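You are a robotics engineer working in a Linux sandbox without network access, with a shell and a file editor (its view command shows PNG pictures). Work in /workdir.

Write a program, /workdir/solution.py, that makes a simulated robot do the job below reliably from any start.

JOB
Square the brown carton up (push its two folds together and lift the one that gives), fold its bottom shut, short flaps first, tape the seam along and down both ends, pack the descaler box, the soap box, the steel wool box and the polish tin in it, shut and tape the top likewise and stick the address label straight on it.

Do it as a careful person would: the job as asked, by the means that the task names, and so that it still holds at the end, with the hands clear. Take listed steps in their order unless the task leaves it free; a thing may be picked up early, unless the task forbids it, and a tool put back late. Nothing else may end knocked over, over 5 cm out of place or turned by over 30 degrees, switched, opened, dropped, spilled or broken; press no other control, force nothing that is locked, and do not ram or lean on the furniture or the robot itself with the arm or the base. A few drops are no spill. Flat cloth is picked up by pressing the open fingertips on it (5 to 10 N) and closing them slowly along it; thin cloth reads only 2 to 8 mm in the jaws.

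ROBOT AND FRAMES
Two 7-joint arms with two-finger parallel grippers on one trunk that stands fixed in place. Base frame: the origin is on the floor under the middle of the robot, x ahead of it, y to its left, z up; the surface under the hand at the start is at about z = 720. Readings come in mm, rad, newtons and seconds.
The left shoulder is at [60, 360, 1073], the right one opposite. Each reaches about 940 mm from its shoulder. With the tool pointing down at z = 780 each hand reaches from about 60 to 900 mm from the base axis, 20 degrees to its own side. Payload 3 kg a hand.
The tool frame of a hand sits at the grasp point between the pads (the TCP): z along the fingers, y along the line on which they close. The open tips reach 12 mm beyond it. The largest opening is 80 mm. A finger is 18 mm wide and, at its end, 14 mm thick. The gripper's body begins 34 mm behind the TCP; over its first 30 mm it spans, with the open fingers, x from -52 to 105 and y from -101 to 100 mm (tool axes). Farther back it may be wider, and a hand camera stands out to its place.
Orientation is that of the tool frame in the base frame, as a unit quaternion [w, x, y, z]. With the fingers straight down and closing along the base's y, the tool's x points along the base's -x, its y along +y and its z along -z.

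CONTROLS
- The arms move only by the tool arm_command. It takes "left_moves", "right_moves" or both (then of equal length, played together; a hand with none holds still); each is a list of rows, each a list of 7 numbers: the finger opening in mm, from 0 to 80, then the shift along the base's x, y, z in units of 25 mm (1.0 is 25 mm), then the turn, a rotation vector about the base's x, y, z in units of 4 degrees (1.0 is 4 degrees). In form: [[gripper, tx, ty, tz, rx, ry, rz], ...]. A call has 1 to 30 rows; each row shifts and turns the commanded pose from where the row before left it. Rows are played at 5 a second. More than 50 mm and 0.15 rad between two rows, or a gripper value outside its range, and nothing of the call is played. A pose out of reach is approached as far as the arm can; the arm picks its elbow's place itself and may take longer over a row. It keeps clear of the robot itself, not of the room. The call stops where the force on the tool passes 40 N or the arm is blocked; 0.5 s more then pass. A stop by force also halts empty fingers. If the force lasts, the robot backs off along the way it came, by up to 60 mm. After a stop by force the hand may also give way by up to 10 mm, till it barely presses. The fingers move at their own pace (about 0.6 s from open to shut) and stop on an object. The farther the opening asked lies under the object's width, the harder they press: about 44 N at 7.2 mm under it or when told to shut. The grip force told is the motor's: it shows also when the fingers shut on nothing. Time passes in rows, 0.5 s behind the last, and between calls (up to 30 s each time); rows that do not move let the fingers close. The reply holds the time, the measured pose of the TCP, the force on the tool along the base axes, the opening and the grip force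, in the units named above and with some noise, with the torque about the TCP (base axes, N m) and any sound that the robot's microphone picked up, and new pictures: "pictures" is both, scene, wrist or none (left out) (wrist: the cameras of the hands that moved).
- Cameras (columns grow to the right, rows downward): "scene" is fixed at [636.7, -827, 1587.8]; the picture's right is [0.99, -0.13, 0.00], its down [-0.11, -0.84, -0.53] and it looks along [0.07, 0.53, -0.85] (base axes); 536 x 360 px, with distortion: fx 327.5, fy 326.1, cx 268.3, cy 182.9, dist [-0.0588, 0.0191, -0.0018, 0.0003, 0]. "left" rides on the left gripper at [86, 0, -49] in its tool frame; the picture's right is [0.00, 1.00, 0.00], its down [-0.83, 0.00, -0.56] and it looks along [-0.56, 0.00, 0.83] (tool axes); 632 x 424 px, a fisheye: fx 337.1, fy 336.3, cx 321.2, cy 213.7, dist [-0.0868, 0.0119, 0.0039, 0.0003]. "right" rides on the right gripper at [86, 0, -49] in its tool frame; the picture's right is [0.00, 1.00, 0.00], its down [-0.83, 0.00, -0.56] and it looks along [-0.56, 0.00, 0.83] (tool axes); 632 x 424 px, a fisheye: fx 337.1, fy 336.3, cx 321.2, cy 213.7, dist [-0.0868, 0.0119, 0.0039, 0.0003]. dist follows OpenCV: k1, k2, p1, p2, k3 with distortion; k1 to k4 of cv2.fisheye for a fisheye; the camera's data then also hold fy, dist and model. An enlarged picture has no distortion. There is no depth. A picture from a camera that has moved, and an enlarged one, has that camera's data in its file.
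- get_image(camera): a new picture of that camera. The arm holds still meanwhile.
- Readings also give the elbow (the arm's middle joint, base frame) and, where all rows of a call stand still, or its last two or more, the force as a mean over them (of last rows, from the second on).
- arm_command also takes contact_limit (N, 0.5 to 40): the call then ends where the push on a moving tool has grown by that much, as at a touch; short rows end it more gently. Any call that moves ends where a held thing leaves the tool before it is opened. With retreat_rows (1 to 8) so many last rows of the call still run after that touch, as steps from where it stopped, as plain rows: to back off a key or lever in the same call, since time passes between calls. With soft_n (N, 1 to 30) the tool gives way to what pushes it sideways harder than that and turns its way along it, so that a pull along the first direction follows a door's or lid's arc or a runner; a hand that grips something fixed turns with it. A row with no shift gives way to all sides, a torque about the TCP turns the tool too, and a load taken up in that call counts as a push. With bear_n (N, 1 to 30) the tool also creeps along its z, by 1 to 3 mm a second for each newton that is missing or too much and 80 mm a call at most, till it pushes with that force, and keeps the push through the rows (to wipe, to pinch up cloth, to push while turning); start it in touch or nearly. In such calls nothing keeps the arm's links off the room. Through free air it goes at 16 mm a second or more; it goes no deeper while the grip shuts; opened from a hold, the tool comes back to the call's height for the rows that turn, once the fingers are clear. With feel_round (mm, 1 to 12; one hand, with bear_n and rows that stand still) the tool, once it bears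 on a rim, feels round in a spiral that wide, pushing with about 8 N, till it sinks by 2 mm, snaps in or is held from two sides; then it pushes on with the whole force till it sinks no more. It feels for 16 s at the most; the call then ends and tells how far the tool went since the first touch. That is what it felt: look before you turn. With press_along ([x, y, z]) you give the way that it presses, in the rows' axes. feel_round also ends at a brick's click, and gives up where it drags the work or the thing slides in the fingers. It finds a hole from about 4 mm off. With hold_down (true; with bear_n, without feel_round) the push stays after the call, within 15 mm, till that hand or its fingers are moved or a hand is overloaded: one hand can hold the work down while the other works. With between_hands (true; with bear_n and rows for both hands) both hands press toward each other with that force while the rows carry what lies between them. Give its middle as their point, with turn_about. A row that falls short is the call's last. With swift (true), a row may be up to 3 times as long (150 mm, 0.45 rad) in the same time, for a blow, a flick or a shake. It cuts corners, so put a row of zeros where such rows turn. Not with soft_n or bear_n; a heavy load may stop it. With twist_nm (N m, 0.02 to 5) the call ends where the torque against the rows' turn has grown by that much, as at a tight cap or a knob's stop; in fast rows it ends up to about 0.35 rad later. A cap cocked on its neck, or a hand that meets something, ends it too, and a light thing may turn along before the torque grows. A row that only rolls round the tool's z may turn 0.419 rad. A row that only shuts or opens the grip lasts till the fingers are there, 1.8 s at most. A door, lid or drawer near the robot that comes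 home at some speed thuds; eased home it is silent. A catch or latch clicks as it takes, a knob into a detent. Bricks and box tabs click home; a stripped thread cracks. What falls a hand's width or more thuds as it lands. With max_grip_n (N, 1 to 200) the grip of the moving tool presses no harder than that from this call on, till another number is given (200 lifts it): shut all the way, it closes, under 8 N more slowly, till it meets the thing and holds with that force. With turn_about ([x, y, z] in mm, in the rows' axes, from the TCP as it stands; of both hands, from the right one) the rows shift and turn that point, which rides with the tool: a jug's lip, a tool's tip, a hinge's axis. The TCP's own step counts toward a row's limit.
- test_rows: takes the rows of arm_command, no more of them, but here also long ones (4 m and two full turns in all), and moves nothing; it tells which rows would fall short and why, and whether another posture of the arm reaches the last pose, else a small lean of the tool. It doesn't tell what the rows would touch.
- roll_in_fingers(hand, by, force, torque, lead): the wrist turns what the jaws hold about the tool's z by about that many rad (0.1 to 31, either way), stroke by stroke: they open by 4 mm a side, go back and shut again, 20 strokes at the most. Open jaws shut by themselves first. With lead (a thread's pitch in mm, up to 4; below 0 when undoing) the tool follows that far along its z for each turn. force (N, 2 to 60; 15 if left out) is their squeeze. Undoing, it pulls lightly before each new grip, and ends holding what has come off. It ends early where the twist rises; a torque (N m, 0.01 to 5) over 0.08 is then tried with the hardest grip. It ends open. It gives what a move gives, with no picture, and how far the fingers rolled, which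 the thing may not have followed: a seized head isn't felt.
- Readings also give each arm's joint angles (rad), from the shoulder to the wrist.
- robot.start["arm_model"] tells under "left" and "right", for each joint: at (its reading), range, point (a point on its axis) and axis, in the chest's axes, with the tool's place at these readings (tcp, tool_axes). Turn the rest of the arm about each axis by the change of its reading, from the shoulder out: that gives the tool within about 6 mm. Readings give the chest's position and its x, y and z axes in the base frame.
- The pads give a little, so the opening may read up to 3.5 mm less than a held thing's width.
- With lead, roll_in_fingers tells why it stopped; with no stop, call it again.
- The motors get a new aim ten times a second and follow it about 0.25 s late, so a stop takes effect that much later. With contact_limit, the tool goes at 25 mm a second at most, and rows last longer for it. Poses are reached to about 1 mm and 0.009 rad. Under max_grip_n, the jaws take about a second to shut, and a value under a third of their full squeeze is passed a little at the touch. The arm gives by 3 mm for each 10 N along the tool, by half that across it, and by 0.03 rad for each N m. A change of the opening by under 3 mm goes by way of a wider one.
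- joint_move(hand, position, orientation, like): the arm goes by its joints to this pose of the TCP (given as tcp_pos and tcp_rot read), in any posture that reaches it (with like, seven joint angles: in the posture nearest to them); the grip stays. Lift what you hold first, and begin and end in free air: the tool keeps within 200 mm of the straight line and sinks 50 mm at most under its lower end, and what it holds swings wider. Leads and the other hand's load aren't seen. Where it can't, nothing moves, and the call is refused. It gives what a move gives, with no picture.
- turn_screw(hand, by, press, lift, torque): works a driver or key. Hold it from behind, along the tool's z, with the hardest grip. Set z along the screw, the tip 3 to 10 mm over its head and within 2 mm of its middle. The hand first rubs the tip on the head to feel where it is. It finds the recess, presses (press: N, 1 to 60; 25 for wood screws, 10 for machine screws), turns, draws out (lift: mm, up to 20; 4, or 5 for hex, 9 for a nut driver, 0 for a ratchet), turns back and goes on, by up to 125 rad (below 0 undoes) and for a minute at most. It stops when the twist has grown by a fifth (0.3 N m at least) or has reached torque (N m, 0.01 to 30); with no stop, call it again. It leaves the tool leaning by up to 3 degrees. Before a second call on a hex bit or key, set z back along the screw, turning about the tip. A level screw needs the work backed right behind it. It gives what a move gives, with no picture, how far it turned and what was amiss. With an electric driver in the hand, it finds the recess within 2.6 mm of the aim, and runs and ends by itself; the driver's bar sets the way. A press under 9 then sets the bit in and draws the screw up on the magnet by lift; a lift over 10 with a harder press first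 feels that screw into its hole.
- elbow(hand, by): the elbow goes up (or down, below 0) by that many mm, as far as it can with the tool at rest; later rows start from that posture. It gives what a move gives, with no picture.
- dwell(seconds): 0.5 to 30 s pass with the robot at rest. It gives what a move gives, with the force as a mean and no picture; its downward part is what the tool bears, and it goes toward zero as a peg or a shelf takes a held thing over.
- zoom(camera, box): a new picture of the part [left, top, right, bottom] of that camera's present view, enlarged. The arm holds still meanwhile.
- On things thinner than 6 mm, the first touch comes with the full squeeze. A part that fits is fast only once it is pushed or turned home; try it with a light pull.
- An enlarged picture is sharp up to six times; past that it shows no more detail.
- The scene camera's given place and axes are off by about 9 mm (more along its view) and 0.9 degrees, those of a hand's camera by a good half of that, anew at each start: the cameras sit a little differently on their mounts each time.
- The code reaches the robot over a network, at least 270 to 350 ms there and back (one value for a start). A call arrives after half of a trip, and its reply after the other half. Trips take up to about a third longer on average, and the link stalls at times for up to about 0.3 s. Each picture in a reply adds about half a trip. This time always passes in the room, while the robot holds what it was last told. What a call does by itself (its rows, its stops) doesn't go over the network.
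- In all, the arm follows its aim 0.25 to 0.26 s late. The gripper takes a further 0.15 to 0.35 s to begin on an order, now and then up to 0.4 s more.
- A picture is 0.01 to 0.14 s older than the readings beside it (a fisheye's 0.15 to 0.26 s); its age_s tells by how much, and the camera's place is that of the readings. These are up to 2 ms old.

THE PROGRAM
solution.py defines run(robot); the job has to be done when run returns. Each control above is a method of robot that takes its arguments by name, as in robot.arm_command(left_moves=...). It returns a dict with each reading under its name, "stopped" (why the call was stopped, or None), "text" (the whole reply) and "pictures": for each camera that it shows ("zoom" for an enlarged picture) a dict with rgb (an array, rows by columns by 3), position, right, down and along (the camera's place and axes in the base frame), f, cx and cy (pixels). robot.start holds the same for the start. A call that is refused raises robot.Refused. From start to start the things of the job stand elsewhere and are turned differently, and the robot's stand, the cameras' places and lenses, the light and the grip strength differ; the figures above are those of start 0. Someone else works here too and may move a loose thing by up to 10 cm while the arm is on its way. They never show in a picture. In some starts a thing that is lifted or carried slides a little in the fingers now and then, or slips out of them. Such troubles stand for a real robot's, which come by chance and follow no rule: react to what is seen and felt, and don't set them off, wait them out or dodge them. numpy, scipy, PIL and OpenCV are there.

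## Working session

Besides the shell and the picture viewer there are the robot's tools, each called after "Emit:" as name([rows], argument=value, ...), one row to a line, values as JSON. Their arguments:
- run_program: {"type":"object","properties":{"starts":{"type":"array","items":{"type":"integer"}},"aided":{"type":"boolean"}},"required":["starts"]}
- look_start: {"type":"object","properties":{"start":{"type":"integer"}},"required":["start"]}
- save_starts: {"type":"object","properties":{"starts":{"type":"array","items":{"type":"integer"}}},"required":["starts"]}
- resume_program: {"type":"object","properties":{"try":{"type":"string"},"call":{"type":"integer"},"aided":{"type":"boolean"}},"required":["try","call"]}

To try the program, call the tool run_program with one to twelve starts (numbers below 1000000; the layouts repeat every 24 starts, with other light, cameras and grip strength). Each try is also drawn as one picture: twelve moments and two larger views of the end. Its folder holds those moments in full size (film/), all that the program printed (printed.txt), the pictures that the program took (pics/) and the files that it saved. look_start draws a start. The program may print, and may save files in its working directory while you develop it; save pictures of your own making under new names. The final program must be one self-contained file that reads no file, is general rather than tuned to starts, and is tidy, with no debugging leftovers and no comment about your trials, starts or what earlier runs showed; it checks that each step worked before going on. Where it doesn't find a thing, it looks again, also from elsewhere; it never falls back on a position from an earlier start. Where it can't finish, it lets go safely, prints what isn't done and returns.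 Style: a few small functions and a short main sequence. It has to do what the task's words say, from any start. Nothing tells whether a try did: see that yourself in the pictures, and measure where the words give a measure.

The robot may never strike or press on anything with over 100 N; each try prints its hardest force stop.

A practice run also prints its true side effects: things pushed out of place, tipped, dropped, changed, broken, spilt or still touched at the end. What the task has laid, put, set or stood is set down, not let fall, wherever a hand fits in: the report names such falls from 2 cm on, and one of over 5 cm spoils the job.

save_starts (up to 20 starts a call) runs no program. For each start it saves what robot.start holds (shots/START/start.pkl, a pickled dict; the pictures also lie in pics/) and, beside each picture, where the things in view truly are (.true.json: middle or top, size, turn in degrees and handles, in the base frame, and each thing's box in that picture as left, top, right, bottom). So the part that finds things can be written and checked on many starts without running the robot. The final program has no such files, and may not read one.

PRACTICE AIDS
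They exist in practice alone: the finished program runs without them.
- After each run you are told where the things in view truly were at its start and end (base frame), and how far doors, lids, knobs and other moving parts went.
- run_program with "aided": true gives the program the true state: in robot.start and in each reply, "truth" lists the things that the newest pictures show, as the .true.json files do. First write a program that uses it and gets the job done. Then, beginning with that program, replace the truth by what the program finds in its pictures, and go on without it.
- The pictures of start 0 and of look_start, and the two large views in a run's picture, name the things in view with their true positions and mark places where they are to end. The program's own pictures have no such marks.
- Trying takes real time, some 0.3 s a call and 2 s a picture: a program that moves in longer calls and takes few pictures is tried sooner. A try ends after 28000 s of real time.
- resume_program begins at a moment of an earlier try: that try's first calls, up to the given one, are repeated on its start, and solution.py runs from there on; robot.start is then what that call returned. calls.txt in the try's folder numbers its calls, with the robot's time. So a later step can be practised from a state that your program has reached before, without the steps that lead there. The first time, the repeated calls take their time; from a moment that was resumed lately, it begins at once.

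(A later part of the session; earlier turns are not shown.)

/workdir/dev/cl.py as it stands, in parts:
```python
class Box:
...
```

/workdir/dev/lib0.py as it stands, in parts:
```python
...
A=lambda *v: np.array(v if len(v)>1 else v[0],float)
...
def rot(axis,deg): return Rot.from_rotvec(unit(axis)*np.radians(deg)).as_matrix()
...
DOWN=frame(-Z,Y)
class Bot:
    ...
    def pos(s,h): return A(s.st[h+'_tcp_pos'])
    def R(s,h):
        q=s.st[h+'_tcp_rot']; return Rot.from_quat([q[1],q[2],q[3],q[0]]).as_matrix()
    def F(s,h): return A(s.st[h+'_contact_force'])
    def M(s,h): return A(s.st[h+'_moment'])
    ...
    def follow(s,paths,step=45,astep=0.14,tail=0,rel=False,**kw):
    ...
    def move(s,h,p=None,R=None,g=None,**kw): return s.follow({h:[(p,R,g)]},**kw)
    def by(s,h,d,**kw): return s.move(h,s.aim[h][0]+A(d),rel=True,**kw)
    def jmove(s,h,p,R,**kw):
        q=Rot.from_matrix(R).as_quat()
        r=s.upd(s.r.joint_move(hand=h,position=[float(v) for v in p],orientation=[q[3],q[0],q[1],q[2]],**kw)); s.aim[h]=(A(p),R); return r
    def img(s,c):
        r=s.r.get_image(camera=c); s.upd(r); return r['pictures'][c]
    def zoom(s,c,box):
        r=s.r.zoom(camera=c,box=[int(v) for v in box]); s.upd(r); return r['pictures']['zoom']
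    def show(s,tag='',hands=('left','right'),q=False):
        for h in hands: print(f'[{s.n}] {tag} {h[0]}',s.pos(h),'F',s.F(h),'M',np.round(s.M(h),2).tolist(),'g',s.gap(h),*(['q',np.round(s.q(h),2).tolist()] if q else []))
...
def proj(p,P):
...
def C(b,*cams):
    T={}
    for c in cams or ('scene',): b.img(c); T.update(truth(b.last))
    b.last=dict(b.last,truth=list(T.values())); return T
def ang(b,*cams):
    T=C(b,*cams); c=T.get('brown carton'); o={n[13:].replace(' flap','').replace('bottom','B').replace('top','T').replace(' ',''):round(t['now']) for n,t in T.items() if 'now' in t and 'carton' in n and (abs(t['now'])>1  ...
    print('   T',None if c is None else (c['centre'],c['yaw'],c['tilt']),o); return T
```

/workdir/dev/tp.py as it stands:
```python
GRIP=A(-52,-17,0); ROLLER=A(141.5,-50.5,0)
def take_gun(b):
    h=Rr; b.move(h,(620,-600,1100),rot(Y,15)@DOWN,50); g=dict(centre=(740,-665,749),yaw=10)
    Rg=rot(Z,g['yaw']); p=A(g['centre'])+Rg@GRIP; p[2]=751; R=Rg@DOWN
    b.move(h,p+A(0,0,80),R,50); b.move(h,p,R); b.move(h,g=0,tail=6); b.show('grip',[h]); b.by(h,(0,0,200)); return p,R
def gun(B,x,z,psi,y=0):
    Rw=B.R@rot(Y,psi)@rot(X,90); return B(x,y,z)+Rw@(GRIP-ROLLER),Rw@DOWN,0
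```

```bash
cd /workdir; for f in s12 s3 s4 tape_top flip pack2 top; do echo "#### $f"; cat dev/$f.py; done; echo; cat dev/u.py dev/kin.py dev/k2.py
```

```text
#### s12
def slide(b,c,yaw,c1):
    u=rot(Z,yaw)@X; p=c+u*85; p1=c1-Y*85; R=rot(Z,yaw+90)@DOWN
    b.move(Rr,A(*p[:2],790),R,80); b.move(Rr,A(*p[:2],752))
    b.move(Rr,bear_n=8,tail=6); z=b.pos(Rr)[2]
    b.move(Rr,A(*p1[:2],z),DOWN,step=12,astep=.04,bear_n=8); b.by(Rr,(0,0,60))
def push_open(b,c):
    R=frame(-Z,x=Y); a=c+Y*(120+9); B=c-Y*(290+9)
    b.follow({L:[(A(a[0],a[1]+10,860),R,0)],Rr:[(A(B[0],B[1]-15,860),R,0)]})
    b.follow({L:[(A(a[0],a[1]+10,745),R,0)],Rr:[(A(B[0],B[1]-15,745),R,0)]})
    for h,up in((L,2),(Rr,4.5)):
        b.by(h,(0,0,-20),contact_limit=4); b.show('table',[h]); b.by(h,(0,0,up))
    b.by(L,(0,-20,0)); b.by(Rr,(0,30,0),contact_limit=10)
    for i in range(5):
        f=-b.F(Rr)[1]; b.show('push')
        if f>33.5: break
        d=min((35-f)/1.15,14)/2
        b.follow({L:[(b.aim[L][0]-Y*d,None,0)],Rr:[(b.aim[Rr][0]+Y*d,None,0)]},rel=True,step=2,tail=3)
    p0=b.aim[Rr][0]
    def P(a,ease): a=np.radians(a); return p0+A(0,170*(1-np.cos(a))-ease,170*(np.sin(a)-.035))
    b.follow({Rr:[(P(a,0),None,0) for a in np.arange(2.5,8,.5)]},rel=True,tail=2); b.show('8'); ang(b)
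    b.follow({Rr:[(P(a,np.interp(a,(8,12,40),(0,14,20))),None,0) for a in np.r_[9:14,14:49:2]]},rel=True,tail=3); b.show('48'); ang(b)
    b.upd(b.r.dwell(seconds=8))
    b.follow({Rr:[(P(a,np.interp(a,(20,48),(36,20))),None,0) for a in range(46,15,-3)]},rel=True,tail=3); b.show('back'); 
    b.by(Rr,(0,-12,0)); b.follow({h:[(b.aim[h][0]+A(0,5 if h==L else 0,0),None,0),(A(*b.aim[h][0][:2],930),None,0)] for h in(L,Rr)})
def run(robot):
    b=Bot(robot); goal=A(610,-250,722)
    for i in range(3):
        t=C(b)['brown carton']; c=A(t['centre']); print(c,t['yaw'])
        if np.linalg.norm(c-goal)<4 and abs(t['yaw']+90)<2: break
        slide(b,c,t['yaw'],goal)
    push_open(b,c); T=ang(b)
    print(T.get('brown carton right bottom flap'),T.get('brown carton right wall'))
#### s3
def run(robot):
    b=Bot(robot); h=Rr; b.grip[L]=0
    b.move(L,(560,100,1000),DOWN)
    F=A(475,-398,722.5); r0=50
    def pose(a,F,dx=17):
        e=rot(X,-a)@-Y; return F+r0*e+A(dx,0,0),frame(X,x=e)
    p,R=pose(16.6,F,-18)
    b.jmove(h,p+A(0,0,150),R,like=[-1.41,1.23,0.56,2.58,2.18,1.39,0.55]); b.show('j',[h],1)
    b.move(h,p,R,16,tail=2); b.show('pre',[h],1); T=C(b,h)
    for n in ('right wall','right bottom flap','back wall','front bottom flap'): print(T.get('brown carton '+n))
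    b.move(h,*pose(16.6,F),step=12); b.move(h,g=0,tail=3); b.show('pinch',[h]); ang(b)
    sh=lambda a:F+A(0,-np.interp(a,(20,90),(0,50)),0)
    def go(a0,a1): b.follow({h:[(*pose(a,sh(a)),0) for a in np.linspace(a0,a1,int(abs(a1-a0)/5)+2)[1:]]},rel=True,tail=4); b.show(str(a1),[h],1); ang(b)
    seq=[16.6,50,90,120,130]
    for a0,a1 in zip(seq,seq[1:]): go(a0,a1)
#### s4
def run(robot):
    b=Bot(robot); h=Rr; b.grip[L]=0; b.grip[h]=0
    F=A(475,-448,722.5); r0=50
    def pose(a,F,dx=17):
        e=rot(X,-a)@-Y; return F+r0*e+A(dx,0,0),frame(X,x=e)
    def go(a0,a1): b.follow({h:[(*pose(a,F),0) for a in np.linspace(a0,a1,int(abs(a1-a0)/5)+2)[1:]]},rel=True,tail=4); b.show(str(a1),[h]); ang(b)
    b.aim[h]=pose(130,F)
    go(130,133); b.upd(robot.dwell(seconds=16)); b.show('held',[h]); go(133,89)
    F=F+A(45,-30,0); b.move(h,*pose(89,F),rel=True,step=15)
    b.move(h,g=25,tail=2); b.by(h,(-45,0,0)); T=ang(b)
    t=T['brown carton back bottom flap']; print(t); c=A(t['centre'])
    z=rot(Z,30)@X; R=frame(z,x=np.cross(Z,z)); p0=c+A(-42.5+14,0,0)
    b.by(h,(-15,0,60)); b.jmove(h,p0-60*z,R,like=[-0.6,0.3,0.1,2.7,2.1,1.5,-1.5]); b.move(h,g=40); b.show('j',[h],1)
    b.move(h,p0,R,step=15); b.move(h,g=0,tail=3); b.show('pinch',[h]); ang(b)
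    p1=A(640,-320,720+272-14+25)+Y*85
    b.by(h,(10,0,50),tail=3); b.show('up',[h]); ang(b); pa=b.aim[h][0]
    b.follow({h:[(pa+(p1-pa)*t+Z*60*np.sin(np.pi*t),rot(Z,90*t)@rot(Y,90*t)@R,0) for t in np.linspace(0,1,22)[1:]]},tail=3); b.show('over',[h],1); ang(b)
    b.by(h,(0,0,-40),contact_limit=5); b.show('down',[h],1); ang(b)
#### tape_top
def run(robot):
    b=Bot(robot); h=Rr; b.grip[L]=0; b.grip[h]=0; d=0
    B=Box((639.5,-333),-2,818)
    b.move(h,bear_n=14,press_along=[0,0,-1],hold_down=True,tail=6)
    b.by(L,(0,0,22),tail=1); b.by(L,B.R@A(0,-31,0),step=20); b.by(L,(0,0,-25),contact_limit=4); b.move(L,bear_n=16,press_along=[0,0,-1],hold_down=True,tail=6); b.show('held',q=1); ang(b)
    b.by(h,(0,-10,30)); b.by(h,(0,-120,80)); ang(b)
    Rg=rot(Z,10); p0=A(737,-662,751)+Rg@GRIP; R0=Rg@DOWN
    b.move(h,p0+A(0,0,150),R0,50); b.move(h,p0,R0); b.move(h,g=0,tail=6,max_grip_n=200); b.show('grip',[h]); b.by(h,(0,0,200))
    def G(x,z,psi):
        Rw=B.R@rot(Y,psi)@rot(X,90); return B(x,0,z)+Rw@(GRIP-ROLLER+A(0,0,2)),Rw@rot(Y,-d)@DOWN,0
    def where(tag):
        Rw=b.R(h)@DOWN.T@rot(Y,d); P=B.R.T@(b.pos(h)-Rw@(GRIP-ROLLER+A(0,0,2))-B.c); print(tag,b.n,'roller',P,'F',b.F(h),'M',round(b.M(h)[1],2),'FL',b.F(L)); return P
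    def snap(x):
        pic=b.img('scene'); u,v=proj(pic,B(x,0,0)); b.zoom('scene',(u-70,v-55,u+70,v+55))
    p,R,_=G(170,50,50); b.move(h,p+A(-60,-180,0),R)
    b.follow({h:[G(170,50,50),G(165,0,65),G(150,-55,85)]},tail=2); where('far')
    b.move(h,*G(125,-55,85),contact_limit=4); x=where('touch')[0]
    b.move(h,bear_n=5,press_along=[-1,0,0],hold_down=True,tail=3); x=where('bear')[0]
    b.move(h,*G(x,-2,85),step=6,bear_n=5,press_along=[-1,0,0],hold_down=True); x=where('up')[0]; dx=x-135.25
    b.follow({h:[G(121+(dx+14)*np.cos(np.radians(a)),3+14*np.sin(np.radians(a)),85-a/6) for a in range(15,91,15)]+[G(108,17,68)]},tail=2); where('corner')
    b.move(h,bear_n=8,press_along=[0,0,-1],hold_down=True,tail=4); x=where('bear')[0]
    b.by(L,(0,0,22),tail=2); b.by(L,B.R@A(0,72,0),step=20); b.by(L,(0,0,-25),contact_limit=4); b.move(L,bear_n=16,press_along=[0,0,-1],hold_down=True,tail=6); where('left')
    b.by(h,B.R@A(-109-x,0,0),step=8,bear_n=8,press_along=[0,0,-1],hold_down=True); x,_,z=where('top')
    b.follow({h:[G(x,z,psi) for psi in range(64,39,-4)]},tail=1); where('turned')
    b.move(h,bear_n=6,press_along=[0,0,-1],hold_down=True,tail=6); z=where('bear')[2]
    b.follow({h:[G(-121-13*np.sin(np.radians(a)),z-14+13*np.cos(np.radians(a)),40-a/6) for a in range(0,91,15)]+[G(-134,z-22,25)]},tail=2); P=where('corner')
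    b.move(h,bear_n=5,press_along=[1,0,0],hold_down=True,tail=6); P=where('bear')
    b.by(h,(0,0,-58-P[2]),step=6,bear_n=5,press_along=[1,0,0],hold_down=True); P=where('down'); b.show('q',[h],1)
    r=b.follow({h:[G(P[0],-58,psi) for psi in range(28,53,3)]},tail=2); where('cut')
    b.move(h,*G(P[0]-30,-50,55))
    b.move(h,*G(-170,60,50)); p,R,_=G(-100,80,50); b.move(h,p+A(0,-150,0),R); 
    b.move(h,p0+A(0,0,150),R0); b.by(h,(0,0,-135)); b.by(h,(0,0,-25),contact_limit=4); b.show('down',[h])
    b.move(h,g=50,tail=3); b.by(h,(0,0,200)); ang(b)
    b.by(L,(0,0,30)); b.by(L,(0,150,200)); snap(0); ang(b)
    b.jmove(L,(640,60,1050),DOWN,like=[0.436,0.442,0.07,1.602,-0.033,1.098,0.513])
    b.look(L,(860,25,790),A(.35,0,-1),230,x=X); b.img(L); print([t for n,t in truth(b.last).items() if 'label' in n])
    b.look(L,(850,25,790),A(1,0,-.7),220,x=Z); b.img(L); b.show('l',[L],1)
#### flip
def run(robot):
    b=Bot(robot); h=Rr; b.grip[L]=0; b.show('0',q=1)
    B=boxpose(b,903); R=B.R@frame(X,x=Z); p=B(-107,-86.5,0); p[2]=744
    b.move(h,(620,-680,1000),DOWN,16); b.jmove(h,(560,-680,950),R,like=[-1.8,1.0,0.9,2.7,2.3,1.16,-0.63]); b.show('j',[h],1); ang(b)
    b.follow({h:[(A(460,-600,850),R,16),(A(460,p[1]-20,770),R,16),(p+B.R@A(-40,0,0),R,16)]},tail=2); b.show('pre',[h],1); b.img(h)
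    for d in (-24,-16,-8,0): b.move(h,p+B.R@A(d,0,0),R,step=4,tail=2); b.show('in',[h])
    ang(b,h,'scene')
    b.move(h,g=0,tail=4); b.show('pinch'); b.by(L,(0,0,30)); b.by(L,(0,200,150)); ang(b)
    if b.gap(h)<1: return
    b.by(h,(0,0,30),tail=2); b.show('up',[h]); ang(b); pa=b.aim[h][0]; pb=A(516,-321+86.5,720+186-24+25); R1=frame(X,x=-Z)
    fix=Rot.from_matrix(R1@(rot(X,180)@R).T).as_rotvec()
    P=[(pa+(pb-pa)*t+Z*40*np.sin(np.pi*t),Rot.from_rotvec(fix*t).as_matrix()@rot(X,180*t)@R,0) for t in np.linspace(0,1,29)[1:]]
    b.follow({h:P[:14]},tail=1); b.show('half',[h],1); ang(b)
    b.follow({h:P[14:]},tail=3); b.show('over',[h],1); ang(b)
    b.by(h,(0,0,-40),contact_limit=4); b.show('down',[h],1); ang(b)
    b.move(h,g=16,tail=3); b.by(h,(-45,0,0),step=8); b.show('out',[h]); ang(b)
    b.follow({h:[(A(465,-400,920),None,None),(A(480,-600,980),None,None),(A(560,-680,1000),None,None)]}); b.show('away',[h],1)
    b.jmove(h,(600,-600,1100),frame(-Z,x=-Y),like=[-0.5,0.2,0,1.7,0,1.1,-1.9]); b.move(h,(630,-300,1090)); b.show('j',[h],1); print(ang(b,h,'scene')['brown carton inside'])
#### pack2
def gd(b,*c):
    T=C(b,*c)
    for n in ('descaler box','soap box','steel wool box','polish tin'):
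        if n in T:
            t=T[n]; p=b.B.R.T@(A(t['centre'])-b.B.c)
            if abs(p[1])<100: print('     ',n,p,t.get('yaw'),t.get('tilt'))
def run(robot):
    b=Bot(robot); h=Rr; b.grip[L]=0; b.grip[h]=16
    RA=frame(-Z,x=-Y); RB=frame(-Z,x=Y)
    b.move(L,(450,300,1050),DOWN)
    def box():
        T=C(b,h); c=T['brown carton']; Rz=rot(Z,c['yaw']); b.B=Box(A(c['centre'])+Rz@A(3.3,-86.5,0),c['yaw'],818); print('box',b.B.c,c['yaw']); gd(b,h); return b.B
    G={'D':(735,70,50,45,0),'S':(625,70,32,54,0),'W':(735,-22,42,50,0),'T':(625,-22,31,54,0)}
    def pick(k,R,off,tip):
        x,y,hh,w,yaw=G[k]; z=R[:,2]; p=A(x,y,726+hh/2)+unit(R[:,0]*A(1,1,0))*off-z*(tip-hh/2+12)
        b.move(h,A(*(p-60*z)[:2],1000),R,w+18); b.move(h,p-z*60); b.move(h,p,contact_limit=5); b.show('at '+k,[h],1); b.move(h,g=0,tail=6,max_grip_n=25); b.show('grip',[h]); b.by(h,-20*z+Z*20,tail=2)
        t=C(b,h)[{'D':'descaler box','S':'soap box','W':'steel wool box','T':'polish tin'}[k]]; print('  inhand',b.R(h).T@(A(t['centre'])-b.pos(h)),t.get('tilt'),'want',(-off,0,tip-hh/2+12)); b.by(h,(0,0,230),tail=3); b.show('lift',[h])
    def put(B,k,R,way):
        w=G[k][3]; P=[B(*p)-12*R[:,2] for p in way]
        b.move(h,A(*P[0][:2],max(P[0][2],1000)),R); b.follow({h:[(p,R,0) for p in P]},step=15); b.show('low',[h],1)
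        b.by(h,(0,0,-14),contact_limit=3); b.show('touch',[h]); print('tips',B.R.T@(b.pos(h)+12*R[:,2]-B.c))
        b.move(h,g=w+8,tail=3); return P
    def out(B,R,P):
        b.follow({h:[(p,R,None) for p in P[::-1]]},step=15); b.move(h,B(0,0,270),B.R@RA)
    B=box()
    pick('W',DOWN,7,24); R=B.R@rot(Y,-6)@RA; P=put(B,'W',R,[(12,26.5,120),(12,26.5,20),(20,26.5,-91+24+6)])
    R=B.R@rot(Y,10)@RA; T=lambda x,z,R,g:(B(x,26.5,z)-12*R[:,2],R,g)
    b.follow({h:[T(14,-35,B.R@RA,58),T(0,-35,B.R@RA,0),T(-22,-35,R,0)]},tail=2); b.move(h,*T(-22,-64,R,0),contact_limit=3); b.show('beside',[h])
    b.follow({h:[T(12,-64,B.R@RA,0)]},step=5); b.show('pushed',[h]); b.follow({h:[T(12,-64,B.R@RA,g) for g in range(10,71,10)]},tail=3); b.show('opened',[h])
    b.follow({h:[T(6,-60,B.R@RA,60),T(6,120,B.R@RA,60)]},step=20); b.move(h,B(0,0,270),B.R@RA)
    B=box(); RP=rot(X,-10)@RB; pick('T',rot(Z,60)@RP,0,15); R=B.R@RP; out(B,R,put(B,'T',R,[(5,-41,120),(5,-41,-94.5+15+8)]))
    B=box(); pick('S',rot(X,17)@DOWN,11,16); R=B.R@RA; out(B,R,put(B,'S',R,[(5,26.5,120),(5,26.5,0),(0,26.5,-94.5+16+8)]))
    B=box(); pick('D',rot(X,17)@DOWN,6,30); R=B.R@RA; out(B,R,put(B,'D',R,[(5,26.5,120),(5,26.5,20),(2,26.5,-94.5+32+30+8)]))
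    box(); ang(b)
#### top
RB=frame(-Z,x=Y)
def short1(b,B,s,top=106,a0=0):
    h=Rr; R=B.R@RB; P=lambda u,w:B(s*(121.5-u),-26.5,w+12); u0,w0=arc(85,a0)
    b.move(h,P(u0,w0+12),R,0); b.by(h,(0,0,-25),contact_limit=4); dz=b.pos(h)[2]-P(0,w0)[2]; print('dz',dz)
    def Q(a):
        u,w=arc(85,a) if a<=90 else arc(71,a)+A(14,0)
        return P(u,w+np.interp(a,(a0,a0+10,a0+35,90),(dz-3.5,dz-3.5,0,1.75)))
    b.follow({h:[(Q(a),R,0) for a in np.linspace(a0,top,top//5)]},tail=2); b.show('p1',[h],1); ang(b)
    b.follow({h:[(Q(a),R,0) for a in np.linspace(top,45,8)[1:]]+[(Q(45)+Z*25,R,0)]},rel=True)
def short2(b,B,s,gf=22):
    h=Rr; R=B.R@RB; P=lambda u,w,g=80:(B(s*(121.5-u+g/2),-26.5,w+12),R,g)
    def Q(a):
        u,w=arc(76,a)-A(14,0) if a<=90 else arc(62,a)
        return P(u,w+1.75)
    b.move(h,*P(45,75),tail=2)
    b.follow({h:[Q(a) for a in np.linspace(50,133,12)]},tail=1); b.show('p2',[h]); ang(b)
    b.follow({h:[P(45,-40.5,g) for g in (72,64,56,50)]},tail=2,rel=True)
    S=[P(g-1.75,-40.5,g) for g in np.linspace(46,gf,5)]
    if b.follow({h:S},tail=1,rel=True)['stopped']: b.follow({h:S[-1:]},tail=1)
    b.upd(b.r.dwell(seconds=5)); b.show('sq',[h],1); ang(b)
    b.follow({h:[P(g-1.75,-40.5,g) for g in np.linspace(gf+5,47,4)]+[P(45,-40.5,g) for g in (58,69,80)]},tail=1)
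    b.follow({h:[Q(a) for a in np.linspace(133,80,6)]+[P(60,100)]},rel=True)
def run(robot):
    b=Bot(robot); h=Rr; b.grip[L]=0
    def box():
        T=ang(b); c=T['brown carton']; Rz=rot(Z,c['yaw']); return Box(A(c['centre'])+Rz@A(1,-86.5,0),c['yaw'],818)
    B=box(); b.move(L,g=0); p,R,_=side(B,L,-45,0,78,50,60); b.jmove(L,p+A(0,100,150),R,like=[0.48,0.75,0.32,1.46,1.08,0.57,1.4]); b.show('j',[L],1)
    b.move(h,B(0,0,200),B.R@DOWN); b.move(h,B(0,0,200),B.R@RB,0)
    short1(b,B,-1,a0=9); B=box(); short2(b,B,-1); B=box(); short1(b,B,1); B=box()
    R=B.R@rot(X,20)@RB
    def Q(a): u,w=arc(58,a); return B(121.5-u+14,-13,w+1.75+3)-12*R[:,2],R,0
    b.move(h,Q(45)[0]+Z*45,R); b.follow({h:[Q(a) for a in range(45,96,7)]},tail=2); b.show('hold',[h],1); B=box()
    b.move(L,*side(B,L,-45,0,78,50,60)); b.move(L,*side(B,L,-45,0,78,50,15),rel=True)
    b.follow({L:[side(B,L,-45,a,78,50) for a in range(0,46,5)]},rel=True,tail=2); b.show('45'); ang(b)
    b.follow({L:[side(B,L,-45,a,78,50) for a in range(50,91,5)]},rel=True,tail=2); b.show('90',q=1); B=box()
    b.move(L,bear_n=12,press_along=[0,0,-1],hold_down=True,tail=6); B=box()
    b.by(h,(0,-12,40)); b.by(h,(30,-30,100)); ang(b)
    p,R,_=side(B,Rr,40,0,72,45,60); b.move(h,B(40,-170,200),B.R@DOWN); b.move(h,p+Z*70,R); b.move(h,p); b.show('r',[h],1)
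    b.follow({h:[side(B,Rr,40,a,72,45) for a in range(-15,91,5)]},tail=2); b.show('90',q=1); ang(b)

import sys,json; sys.path.insert(0,'/workdir/dev')
from lib0 import *
def load(f):
    f=f.replace('.png','')
    p=json.load(open(f+'.json')); p['rgb']=cv2.imread(f+'.png')[:,:,::-1].copy(); return p
def tri(obs):
    M=np.zeros((3,3)); b=np.zeros(3); L=[]
    for p,u,v in obs:
        d=ray(p,u,v); N=np.eye(3)-np.outer(d,d); M+=N; b+=N@A(p['position']); L.append((N,A(p['position'])))
    x=np.linalg.solve(M,b); return x,[round(float(np.linalg.norm(N@(x-o))),1) for N,o in L]
def ortho(p,o,ex,ey,w,h,s=1):
    "picture of the plane through o; columns along ex, rows along ey; w,h mm; s px/mm"
    u,v=np.meshgrid(np.arange(int(w*s))/s-w/2,np.arange(int(h*s))/s-h/2)
    P=A(o)+u[...,None]*A(ex)+v[...,None]*A(ey); q=proj(p,P).astype(np.float32)
    return cv2.remap(p['rgb'],q[...,0],q[...,1],cv2.INTER_CUBIC)
def save(f,im): cv2.imwrite(f,np.ascontiguousarray(im[:,:,::-1]))
import sys,pickle; sys.path.insert(0,'/workdir/dev')
from lib0 import *
_s=pickle.load(open('/workdir/shots/0/start.pkl','rb'))
def rodr(a,t):
    K=np.array([[0,-a[2],a[1]],[a[2],0,-a[0]],[-a[1],a[0],0]]); return np.eye(3)+np.sin(t)*K+(1-np.cos(t))*K@K
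class Arm:
    def __init__(s,h):
        m=_s['arm_model'][h]; s.h=h; s.at=A(m['at']); s.lo,s.hi=A(m['range']).T; s.pt=A(m['point'])+A(0,0,1073); s.ax=[unit(a) for a in m['axis']]
        s.tcp=A(m['tcp'])+A(0,0,1073); s.Rt=A(m['tool_axes']).T
    def fk(s,q):
        R=np.eye(3); t=np.zeros(3); P=[];W=[]
        for i in range(7):
            P.append(R@s.pt[i]+t); W.append(R@s.ax[i]); Ri=rodr(s.ax[i],q[i]-s.at[i])
            t=t+R@(s.pt[i]-Ri@s.pt[i]); R=R@Ri
        return R@s.tcp+t,R@s.Rt,np.array(P),np.array(W)
    def ik(s,p,R,q0=None,it=80):
        q=(s.at if q0 is None else A(q0)).copy(); mid=(s.lo+s.hi)/2; half=(s.hi-s.lo)/2
        for k in range(it):
            x,Rx,P,W=s.fk(q); e=np.r_[(A(p)-x)/300,Rot.from_matrix(R@Rx.T).as_rotvec()]
            if np.abs(e).max()<1e-3 and k>8: break
            J=np.vstack([np.cross(W,x-P).T/300,W.T]); w=np.ones(7)
            for _ in range(2):
                Jw=J*w; Ji=Jw.T@np.linalg.inv(Jw@Jw.T+1e-3*np.eye(6)); g=-0.15*((q-mid)/half)**7*(k<it-15)
                dq=w*(Ji@e+(np.eye(7)-Ji@Jw)@g); w=np.where(((q<=s.lo)&(dq<0))|((q>=s.hi)&(dq>0)),0,w)
            q=np.clip(q+dq*min(1,0.3/max(np.abs(dq).max(),1e-9)),s.lo,s.hi)
        x,Rx,P,W=s.fk(q)
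        return q,np.linalg.norm(A(p)-x)+300*np.linalg.norm(Rot.from_matrix(R@Rx.T).as_rotvec())
    def any(s,p,R,n=8):
        rng=np.random.default_rng(0); best=(None,1e9)
        for i in range(n):
            q0=s.at+(rng.normal(size=7)*A(.4,.3,.6,.3,1.2,.8,1.2) if i else 0); q,e=s.ik(p,R,np.clip(q0,s.lo,s.hi))
            if e<best[1]: best=(q,e)
            if e<2: break
        return best
    def margin(s,q): return np.minimum(q-s.lo,s.hi-q).min()
ARM={h:Arm(h) for h in('left','right')}
from scipy.optimize import least_squares
def _solve(s,p,R,q0,w=0.02,near=0):
    mid=(s.lo+s.hi)/2; half=(s.hi-s.lo)/2; q0=np.clip(q0,s.lo+1e-3,s.hi-1e-3)
    def f(q):
        x,Rx,P,W=s.fk(q); return np.r_[(x-A(p))/300,Rot.from_matrix(Rx@R.T).as_rotvec(),w*((q-mid)/half)**5*0.3,near*(q-q0)]
    def j(q):
        x,Rx,P,W=s.fk(q); return np.vstack([np.cross(W,x-P).T/300,W.T,np.diag(w*1.5*((q-mid)/half)**4/half),near*np.eye(7)])
    r=least_squares(f,q0,j,bounds=(s.lo,s.hi),max_nfev=60); e=r.fun
    return r.x,300*(np.linalg.norm(e[:3])+np.linalg.norm(e[3:6]))
def sols(h,p,R,n=12):
    s=ARM[h]; rng=np.random.default_rng(0); out=[]
    for i in range(n):
        q0=s.at+(rng.normal(size=7)*A(.5,.3,.8,.3,1.5,.8,1.5) if i else 0); q,e=_solve(s,p,R,q0)
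        if e<3 and all(np.abs(q-o).max()>.7 for o in out): out.append(q)
    return out
def track(h,poses,q):
    out=[]
    for p,R in poses:
        q,e=_solve(ARM[h],p,R,q,near=0.004); out.append((q,e))
    return out
def ps(h,p,R,tag=''):
    S=sols(h,p,R); print(tag,h,A(p),'NONE' if not S else '')
    for q in S: print('     ',np.round(q,2).tolist(),'margin %.2f'%ARM[h].margin(q),'elbow',ARM[h].fk(q)[2][3])
from kin import *
def path(h,P,tag):
    for q in sols(h,*P[0],n=20):
        T=track(h,P,q); print(tag,np.round(q,2).tolist(),'->',np.round(T[-1][0],2).tolist(),'maxerr %.1f minmargin %.2f'%(max(e for _,e in T),min(ARM[h].margin(q) for q,_ in T)),'elbow',ARM[h].fk(q)[2][3])
if __name__=='__main__':
    P=[(A(516,-235-172*t,742+150*t+40*np.sin(np.pi*t)),rot(X,-180*t)@frame(X,x=Z)) for t in np.linspace(0,1,19)]
    path('right',P,'flipR'); path('left',P,'flipL')
```

```bash
cd /workdir; cat runs/048_start21/printed.txt | cut -c1-220; cat runs/049_start21/printed.txt | cut -c1-250; ls runs/048_start21 runs/048_start21/pics | head -60
```

```text
  STOP 4 touch
[5] held l [ 593.6 -329.8  838.8] F [-4.5 -2.3 15.1] M [-0.07, 0.06, 0.0] g 0.1 q [0.7, 1.25, 0.32, 0.91, 0.76, 0.55, 1.64]
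[5] held r [ 678.8 -370.4  839. ] F [-1.6 -1.7 14.4] M [-0.03, 0.04, -0.03] g 0.2 q [-0.68, 0.73, 0.55, 1.84, 0.54, 0.88, -2.15]
   T ([641.0, -246.0, 772.0], -3.0, 90) {'leftT': 92, 'backT': 90, 'rightT': 90, 'frontT': 88, 'backwall': 92, 'leftwall': 88, 'rightwall': 88, 'leftB': 90, 'backB': 90, 'rightB': 90}
   T ([641.0, -246.0, 772.0], -3.0, 90) {'leftT': 92, 'frontT': 88, 'backT': 90, 'leftwall': 88, 'leftB': 90, 'backwall': 92, 'rightT': 90, 'frontB': 90, 'backB': 90, 'rightB': 90}
[12] grip r [ 689.9 -688.4  751.4] F [-0.8 -1.   0.3] M [-0.11, 0.31, 0.01] g 22.1
far 15 roller [151.1   2.9 -57. ] F [-0.4 -0.1 -3.7] M 0.12 FL [-5.5  1.1 17.3]
  STOP 16 touch
touch 16 roller [134.2   0.7 -56.1] F [ 0.9  0.6 -5.6] M -0.2 FL [-6.   1.8 16.8]
bear 17 roller [134.3   1.  -56.1] F [ 3.8 -0.1 -3. ] M -0.7 FL [-6.6  1.5 16.7]
up 18 roller [133.9  -1.9  -2.2] F [ 4.8  0.8 -4.6] M -0.82 FL [-5.3  1.  16.2]
corner 19 roller [108.4   0.5  18.3] F [ 7.7 -0.2 -4. ] M -1.23 FL [-4.7  0.5 16.9]
bear 20 roller [108.5   0.8   7.3] F [ 7.1  0.5 -3.1] M -1.23 FL [-5.6  1.4 16.5]
  STOP 23 touch
left 24 roller [101.6  -0.4 -10.1] F [ 1.9 -0.4 -3.9] M -0.35 FL [-6.7 -2.2 12.7]
top 25 roller [-121.4    0.3  -20.3] F [ 1.3 -0.7 -2. ] M 0.06 FL [-4.2 -2.9 15.5]
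turned 26 roller [-122.7    1.7  -21.9] F [ 0.3  0.  -3.4] M 0.46 FL [-4.7 -1.  14.6]
bear 27 roller [-122.     0.9  -30.9] F [-0.2  0.2 -3.6] M 0.44 FL [-4.1 -0.7 16.4]
corner 28 roller [-133.5    0.4  -54.9] F [ 0.2 -0.5 -3.8] M 0.48 FL [-4.2 -1.  15.9]
bear 29 roller [-124.4    1.2  -54.9] F [ 0.1 -0.8 -4. ] M 0.49 FL [-2.2 -1.4 15.9]
down 30 roller [-121.7    1.4  -58.3] F [ 0.7  0.1 -3.2] M 0.5 FL [-4.3 -2.4 15.7]
[30] q r [ 356.4 -324.1  871.4] F [ 0.7  0.1 -3.2] M [0.1, 0.5, -0.02] g 22.0 q [-0.75, 0.42, 0.19, 2.62, 1.02, 1.57, -1.0]
cut 31 roller [-113.9   -1.1  -53.3] F [-0.6 -0.7  3.6] M -0.47 FL [-3.5 -1.5 14. ]
[37] down r [ 688.  -687.1  741. ] F [-0.7 -0.2  0.2] M [-0.1, -0.47, -0.02] g 22.0
   T ([669.0, -193.0, 772.0], -30.0, 90) {'leftT': 92, 'backT': 90, 'frontT': 86, 'backwall': 92, 'leftwall': 88, 'rightT': 90, 'leftB': 90, 'backB': 90, 'frontB': 90}
   T ([670.0, -189.0, 772.0], -32.0, 90) {'frontT': 53, 'leftT': 92, 'backT': 53, 'leftwall': 88, 'rightT': 89, 'leftB': 90, 'frontB': 90, 'backwall': 92}
[{'name': 'address label', 'centre': [884.0, 25.0, 795.0], 'size': [76.0, 114.0, 0.0], 'yaw': -90.0, 'tilt': 0, 'foot_top_z': [794.0, 796.0]}, {'name': 'label feeder', 'centre': [910.0, 25.0, 757.0], 'size': [120.0, 118.
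[50] l l [717.   27.2 828.5] F [-0.8 -0.2  0.2] M [0.01, -0.01, 0.0] g 0.1 q [0.7, 0.87, -0.11, 1.78, -2.44, 1.12, -0.24]
grip 5 grip 21.9 44.9 F [-0.7  1.5  2.6] M [0.07, 0.29, -0.01] [-1.8  0.6 -3. ] [-95.3 -17.5  -3.4]
up 8 grip 21.9 44.6 F [-0.8 -0.5 -4.7] M [-0.15, 0.3, -0.02] [-2.4 -0.  -1.4] [-95.8 -16.9  -2.9]
turned 11 grip 21.9 45.0 F [ 0.8 -1.2 -3.8] M [-0.03, 0.31, -0.03] [-1.5  0.8 -1.9] [-95.2 -17.2  -2.6]
over 14 grip 21.9 45.3 F [-0.6  0.  -3.9] M [0.02, 0.26, 0.01] [-1.3  0.4 -3.4] [-94.9 -17.6  -3.8]
far 17 grip 21.9 44.4 F [-0.5  0.1 -3.8] M [-0.01, 0.14, -0.04] [-1.4  0.  -3.1] [-95.2 -16.7  -3. ]
runs/048_start21:
calls.txt
film
film.png
pics
printed.txt
solution.py

runs/048_start21/pics:
370_scene.json
370_scene.png
376_scene.json
376_scene.png
379_scene.json
379_scene.png
412_scene.json
412_scene.png
415_scene.json
415_scene.png
416_zoom.json
416_zoom.png
417_scene.json
417_scene.png
420_left.json
420_left.png
422_left.json
422_left.png
```

```bash
cd /workdir; cat runs/041_start21/printed.txt | cut -c1-200; echo; cat runs/036_start21/printed.txt | cut -c1-200; echo; cat runs/040_start21/printed.txt | cut -c1-200; sed -n 315,345p runs/048_start21/calls.txt | cut -c1-200
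```

```text
start 0 roller [100.7  -1.8  18.8] F [1.3 0.7 3.6] M -0.14 FL [-0.1  1.2 17.1]
  TXT 1 ['heard: rip, rip, rip, rip, rip']
top 1 roller [-109.    -1.4   18.7] F [0.3 0.6 3.6] M -0.23 FL [-1.   1.  17.6]
turned 4 roller [-110.9   -0.3   18.4] F [-0.6 -0.6 -2.2] M 0.02 FL [-1.2  0.4 15.5]
bear 5 roller [-109.8   -0.1   18. ] F [-0.6  0.  -0.6] M -0.17 FL [ 0.2 -0.5 17. ]
  TXT 6 ['heard: rip']
corner 6 roller [-138.     0.1  -11.7] F [-2.  -0.4 -5. ] M 0.65 FL [-0.9 -0.1 15.9]
bear 7 roller [-137.9   -0.1  -12. ] F [-3.  -0.6 -3.8] M 0.71 FL [-0.7  0.3 16.2]
  TXT 8 ['heard: rip']
down 8 roller [-137.7   -0.4  -59.7] F [-3.9 -0.2 -4.4] M 0.8 FL [-0.9  0.6 16.2]
  TXT 9 ['heard: snap']
cut 9 roller [-137.3    0.3  -55.5] F [-5.3 -0.9 -2.4] M 0.61 FL [ 1.2 -0.4 15.3]
  STOP 15 touch
[15] down r [ 687.2 -688.6  752.5] F [-0.1  0.  -2.2] M [-0.16, 0.26, -0.02] g 21.9
   T ([625.0, -409.0, 856.0], 3.0, 90) {'backB': 90, 'backwall': 92, 'leftB': 93, 'frontB': 90, 'rightB': 93, 'leftwall': 88, 'rightwall': 88}
   T ([625.0, -408.0, 856.0], 3.0, 90) {'backB': 90, 'backwall': 92, 'leftB': 93, 'rightB': 93, 'frontB': 90, 'leftwall': 88, 'rightwall': 88}
  TXT 25 ["right hand out of reach, approached as far as the arm can: row 17 (row 17: the arm would meet the robot's body; short by 7.0 mm and 0.087 rad)"]
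  SHORT 25 right 57 44 [-0.68, -1.23, 1.61, 3.03, 2.11, 0.18, -3.29]
[29] look r [ 775.8 -316.1 1054.1] F [-0.1  1.4  0.9] M [0.0, 0.01, 0.02] g 49.7 q [-2.16, -1.1, 1.63, 1.47, 1.18, 1.41, -3.61]

start 0 roller [134.4  -1.6  -1.8] F [ 5.7  0.5 -5.1] M -0.88 FL [-0.9  1.  17.5]
corner 1 roller [103.1   1.8  17.7] F [0.3 0.1 5.1] M -0.33 FL [-0.1  0.6 15.9]
bear 2 roller [103.    1.8  17.8] F [-0.2  1.   2.4] M -0.23 FL [-1.4  0.5 16.8]
   T ([623.0, -409.0, 856.0], 2.0, 90) {'frontB': 90, 'backB': 90, 'leftB': 95, 'rightB': 93, 'backwall': 92, 'leftwall': 88, 'rightwall': 88}
[3] before l [ 602.8 -325.2  922.6] F [-1.4  0.5 16.8] M [-0.03, 0.05, 0.01] g 0.1
[4] lift l [ 601.4 -324.5  933.9] F [ 0.4 -0.5  0. ] M [0.01, -0.02, -0.01] g 0.1
  STOP 6 touch
left 7 roller [103.4   2.3  18. ] F [-0.1  0.7  3.3] M -0.25 FL [-1.3 -1.  16.4]
   T ([623.0, -409.0, 856.0], 2.0, 90) {'backB': 90, 'backwall': 92, 'leftB': 93, 'frontB': 90, 'rightB': 93, 'leftwall': 88, 'rightwall': 88}
  TXT 9 ['heard: rip']
top 9 roller [-2.6 -0.7 18.2] F [ 0.1  0.5 -3.8] M 0.23 FL [-1.8  0.4 16.4]
  TXT 12 ['heard: snap, rip, snap, rip']
top 12 roller [-114.8    0.6   18.2] F [-0.3  0.2 -4.5] M 0.29 FL [-0.7  0.8 17.2]
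   T ([623.0, -409.0, 856.0], 2.0, 90) {'backB': 90, 'backwall': 92, 'leftB': 93, 'frontB': 90, 'rightB': 93, 'leftwall': 88, 'rightwall': 88}
  TXT 16 ['heard: rip']
corner 16 roller [-133.4    0.6   -7. ] F [-0.3  0.1 -5.1] M 0.37 FL [ 3.1  0.2 17. ]
bear 17 roller [-133.   -0.  -10.] F [-5.2 -0.3 -3.5] M 0.75 FL [ 3.5 -0.7 15.4]
down 18 roller [-132.5    1.9  -55. ] F [-5.4  0.  -3.4] M 0.94 FL [ 2.9 -0.7 15.5]
30 21 roller [-132.5   -0.3  -55.2] F [-7.3 -0.6 -4.1] M 1.09 FL [ 3.  -0.2 16.6]
35 22 roller [-132.    -0.3  -55.4] F [-4.  -0.5 -4.8] M 0.91 FL [ 2.  -0.1 15.3]
40 23 roller [-131.9   -0.5  -54.2] F [-4.2 -0.6 -4. ] M 0.99 FL [ 2.8  0.3 16.7]
45 24 roller [-131.6   -0.1  -54.6] F [-3.4 -0.3 -4.5] M 0.81 FL [ 2.8  0.3 16.8]
  TXT 25 ['heard: snap']
50 25 roller [-133.3   -0.4  -55.1] F [-4.5  0.6 -3.9] M 0.9 FL [ 3.2  0.  16.3]
   T ([629.0, -407.0, 856.0], 3.0, 90) {'backB': 90, 'backwall': 92, 'leftB': 93, 'frontB': 90, 'rightB': 93, 'leftwall': 88, 'rightwall': 88}

[3] grip r [ 691.1 -693.2  752.6] F [-0.7  0.   2.8] M [0.1, 0.13, -0.02] g 21.8
5 gun [ 1.7  0.2 -3.6] [-91.7 -16.9  -3.6] droop 0.0
8 gun [ 2.4 -0.4 -1.2] [-91.9 -17.3  -3.3] droop -1.3
12 gun [ 2.3 -0.5 -3.8] [-90.8 -17.7  -3.1] droop 0.5
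far 13 roller [149.5   0.4 -57.6] F [-0.7 -0.6 -4.8] M 0.15 FL [-0.8  0.1 16.6]
  STOP 14 touch
touch 14 roller [134.8  -1.  -54.3] F [ 2.   0.9 -3.7] M -0.32 FL [-1.7  0.2 17.3]
bear 15 roller [134.5  -1.  -54.6] F [ 3.6 -0.2 -4. ] M -0.61 FL [-1.2 -0.2 16.3]
  TXT 16 ['heard: rip, rip']
up 16 roller [134.4   0.   -2.5] F [ 4.7 -0.6 -5. ] M -0.83 FL [-1.3 -0.1 16. ]
  TXT 17 ['heard: rip']
corner 17 roller [100.5  -0.4  18.7] F [ 0.8 -0.4  3.5] M -0.1 FL [-0.1 -0.1 15.9]
bear 18 roller [100.5  -0.4  18.8] F [0.8 0.2 3.7] M -0.1 FL [ 0.   0.6 15.7]
  STOP 21 touch
left 22 roller [100.6   0.1  18.7] F [0.2 0.4 3.6] M -0.02 FL [-1.5 -0.4 16.3]
  TXT 23 ['heard: rip, rip, snap']
top 23 roller [-115.9   -1.3   18.4] F [ 0.3 -0.4 -2.2] M 0.02 FL [-1.6  0.2 15.9]
  TXT 26 ['heard: rip']
corner 26 roller [-136.3    0.9  -11.5] F [-1.   0.7 -3.7] M 0.48 FL [ 0.3  0.3 16. ]
bear 27 roller [-135.9    0.9  -12.6] F [-3.4 -0.1 -4.5] M 0.74 FL [ 1.2 -0.1 16.4]
  TXT 28 ['heard: rip']
down 28 roller [-135.4    1.   -55.8] F [-6.3 -0.1 -4.1] M 0.87 FL [ 0.7  0.  15.5]
  TXT 29 ['heard: snap']
cut 29 roller [-137.7   -1.2  -53.3] F [-10.4  -1.2  -0.5] M 1.05 FL [ 2.8 -0.8 16.2]
34 gun [ 2.1 -0.7 -3. ] [-91.2 -17.4  -4. ] droop -0.6
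39 gun [ 2.5  0.1 -4.1] [-91.9 -16.9  -5. ] droop -0.5
  STOP 41 touch
[41] down r [ 689.7 -688.3  752.4] F [-0.3  0.  -4.7] M [-0.05, 0.31, 0.01] g 21.8
{'name': 'blue tape gun', 'centre': [741.0, -662.0, 749.0], 'size': [307.0, 125.0, 58.0], 'yaw': 10.0, 'tilt': 0, 'foot_top_z': [720.0, 778.0], 'handles': [[651.0, -695.0, 749.0]]}
   T ([629.0, -408.0, 856.0], 4.0, 90) {'backB': 90, 'backwall': 92, 'leftB': 93, 'frontB': 90, 'rightB': 93, 'leftwall': 88, 'rightwall': 88}
   T ([629.0, -407.0, 856.0], 4.0, 90) {'backB': 90, 'backwall': 92, 'leftB': 93, 'rightB': 93, 'frontB': 90, 'leftwall': 88, 'rightwall': 88}
[]
315 626.8 s arm_command
316 628.4 s arm_command
317 628.7 s get_image
318 632.0 s arm_command
319 633.9 s arm_command
320 636.5 s arm_command
321 638.4 s arm_command
322 642.0 s arm_command
323 645.2 s arm_command
324 647.2 s arm_command
325 648.9 s arm_command
326 651.5 s arm_command
327 654.2 s arm_command
328 656.0 s arm_command
329 657.5 s arm_command
330 659.1 s arm_command
331 660.3 s arm_command
332 662.6 s arm_command
333 669.0 s arm_command
334 671.4 s arm_command
335 673.6 s arm_command
336 676.5 s arm_command
337 678.7 s arm_command
338 679.7 s arm_command
339 682.8 s arm_command
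340 684.1 s arm_command
341 686.3 s arm_command
342 688.1 s arm_command
343 692.5 s arm_command
344 693.9 s arm_command
345 695.7 s arm_command
```

View /workdir/runs/048_start21/film.png

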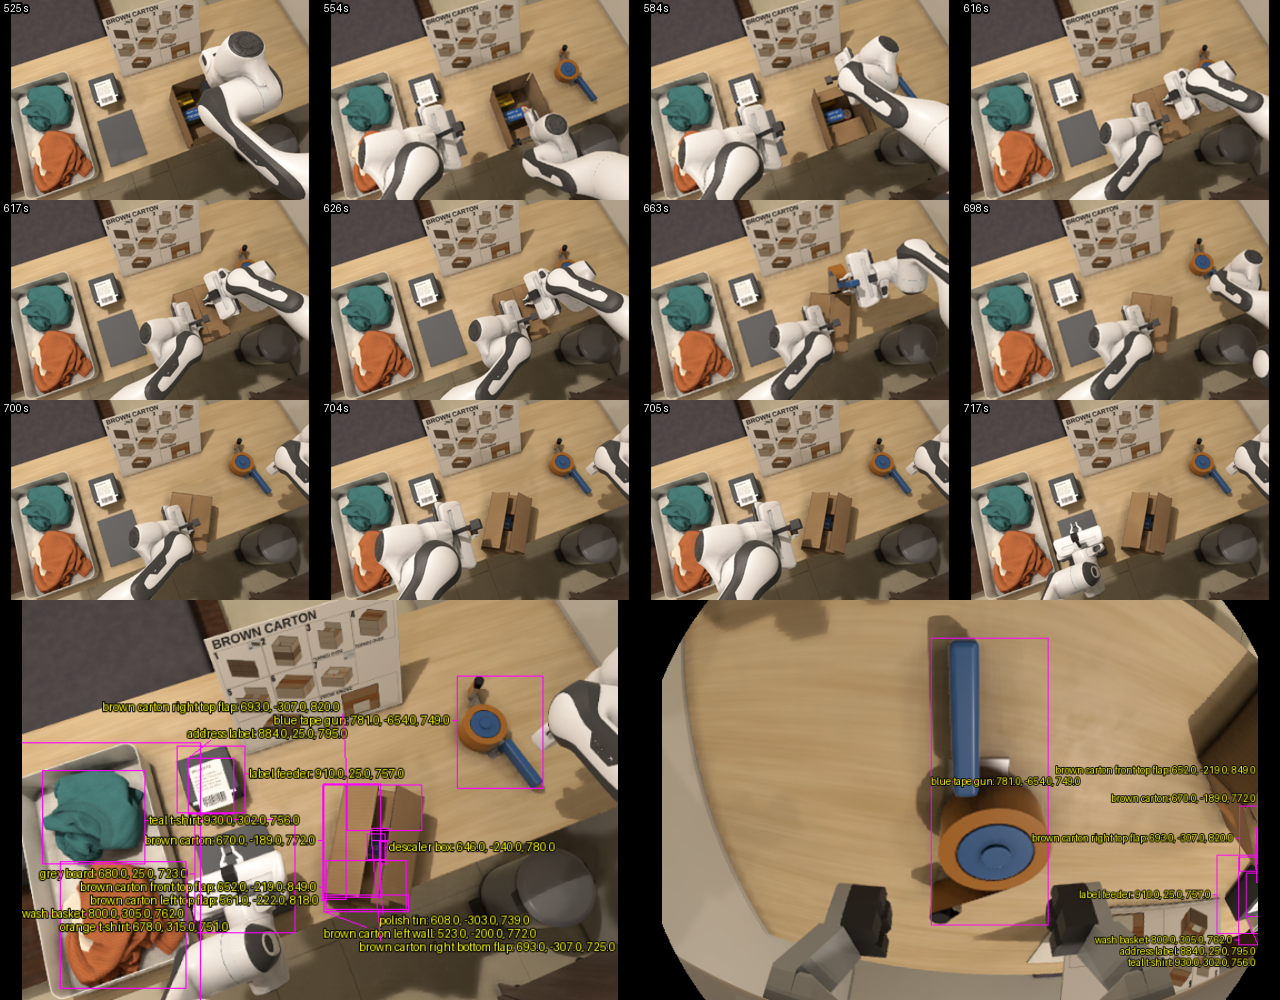

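```bash
cd /workdir; cat > dev/e1.py <<'EOF'
def inhand(b,tag):
    h=Rr; t=C(b,h).get('blue tape gun')
    if t:
        Rw=b.R(h)@DOWN.T; c=Rw.T@(A(t['centre'])-b.pos(h))+GRIP; print('      inhand',c)
def run(robot):
    b=Bot(robot); h=Rr; b.grip[L]=0; b.grip[h]=0; d=0
    B=Box((639.5,-333),-2.5,818)
    Rg=rot(Z,10); p0=A(737,-662,751)+Rg@GRIP; R0=Rg@DOWN
    def G(x,z,psi):
        Rw=B.R@rot(Y,psi)@rot(X,90); return B(x,0,z)+Rw@(GRIP-ROLLER+A(0,0,2)),Rw@rot(Y,-d)@DOWN,0
    def where(tag):
        Rw=b.R(h)@DOWN.T@rot(Y,d); P=B.R.T@(b.pos(h)-Rw@(GRIP-ROLLER+A(0,0,2))-B.c); print(tag,b.n,'roller',P,'F',b.F(h),'M',round(b.M(h)[1],2),'FL',b.F(L)); inhand(b,tag); return P
    def snap(x):
        pic=b.img('scene'); u,v=proj(pic,B(x,0,0)); b.zoom('scene',(u-70,v-55,u+70,v+55))
    b.move(h,*G(125,-55,85),contact_limit=4); x=where('touch')[0]
    b.move(h,bear_n=5,press_along=[-1,0,0],hold_down=True,tail=3); x=where('bear')[0]
    b.move(h,*G(x,-2,85),step=6,bear_n=5,press_along=[-1,0,0],hold_down=True); x=where('up')[0]; dx=x-135.25
    b.follow({h:[G(121+(dx+14)*np.cos(np.radians(a)),3+14*np.sin(np.radians(a)),85-a/6) for a in range(15,91,15)]+[G(108,17,68)]},tail=2); where('corner')
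    b.move(h,bear_n=8,press_along=[0,0,-1],hold_down=True,tail=4); x=where('bear')[0]
    b.by(L,(0,0,22),tail=2); b.by(L,B.R@A(0,72,0),step=20); b.by(L,(0,0,-25),contact_limit=4); b.move(L,bear_n=16,press_along=[0,0,-1],hold_down=True,tail=6); where('left')
    b.by(h,B.R@A(-109-x,0,0),step=8,bear_n=8,press_along=[0,0,-1],hold_down=True); x,_,z=where('top')
    b.follow({h:[G(x,z,psi) for psi in range(64,39,-4)]},tail=1); where('turned')
    b.move(h,bear_n=6,press_along=[0,0,-1],hold_down=True,tail=6); z=where('bear')[2]
    b.follow({h:[G(-121-13*np.sin(np.radians(a)),z-14+13*np.cos(np.radians(a)),40-a/6) for a in range(0,91,15)]+[G(-134,z-22,25)]},tail=2); P=where('corner')
    b.move(h,bear_n=5,press_along=[1,0,0],hold_down=True,tail=6); P=where('bear')
    b.by(h,(0,0,-58-P[2]),step=6,bear_n=5,press_along=[1,0,0],hold_down=True); P=where('down'); b.show('q',[h],1)
    r=b.follow({h:[G(P[0],-58,psi) for psi in range(28,53,3)]},tail=2); where('cut')
    b.move(h,*G(P[0]-30,-50,55))
    b.move(h,*G(-170,60,50)); p,R,_=G(-100,80,50); b.move(h,p+A(0,-150,0),R); 
    b.move(h,p0+A(0,0,150),R0); b.by(h,(0,0,-135)); b.by(h,(0,0,-25),contact_limit=4); b.show('down',[h])
    b.move(h,g=50,tail=3); b.by(h,(0,0,200)); ang(b)
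    b.by(L,(0,0,30)); b.by(L,(0,150,200)); snap(0); ang(b)
    b.jmove(L,(640,60,1050),DOWN,like=[0.436,0.442,0.07,1.602,-0.033,1.098,0.513])
    b.move(h,(600,-340,1050),DOWN); b.img(h)
EOF
cat dev/lib0.py dev/cl.py dev/tp.py dev/e1.py > solution.py; tail -3 runs/049_start21/calls.txt
```

```text
332 650.6 s arm_command
333 650.9 s get_image
334 651.4 s get_image
```

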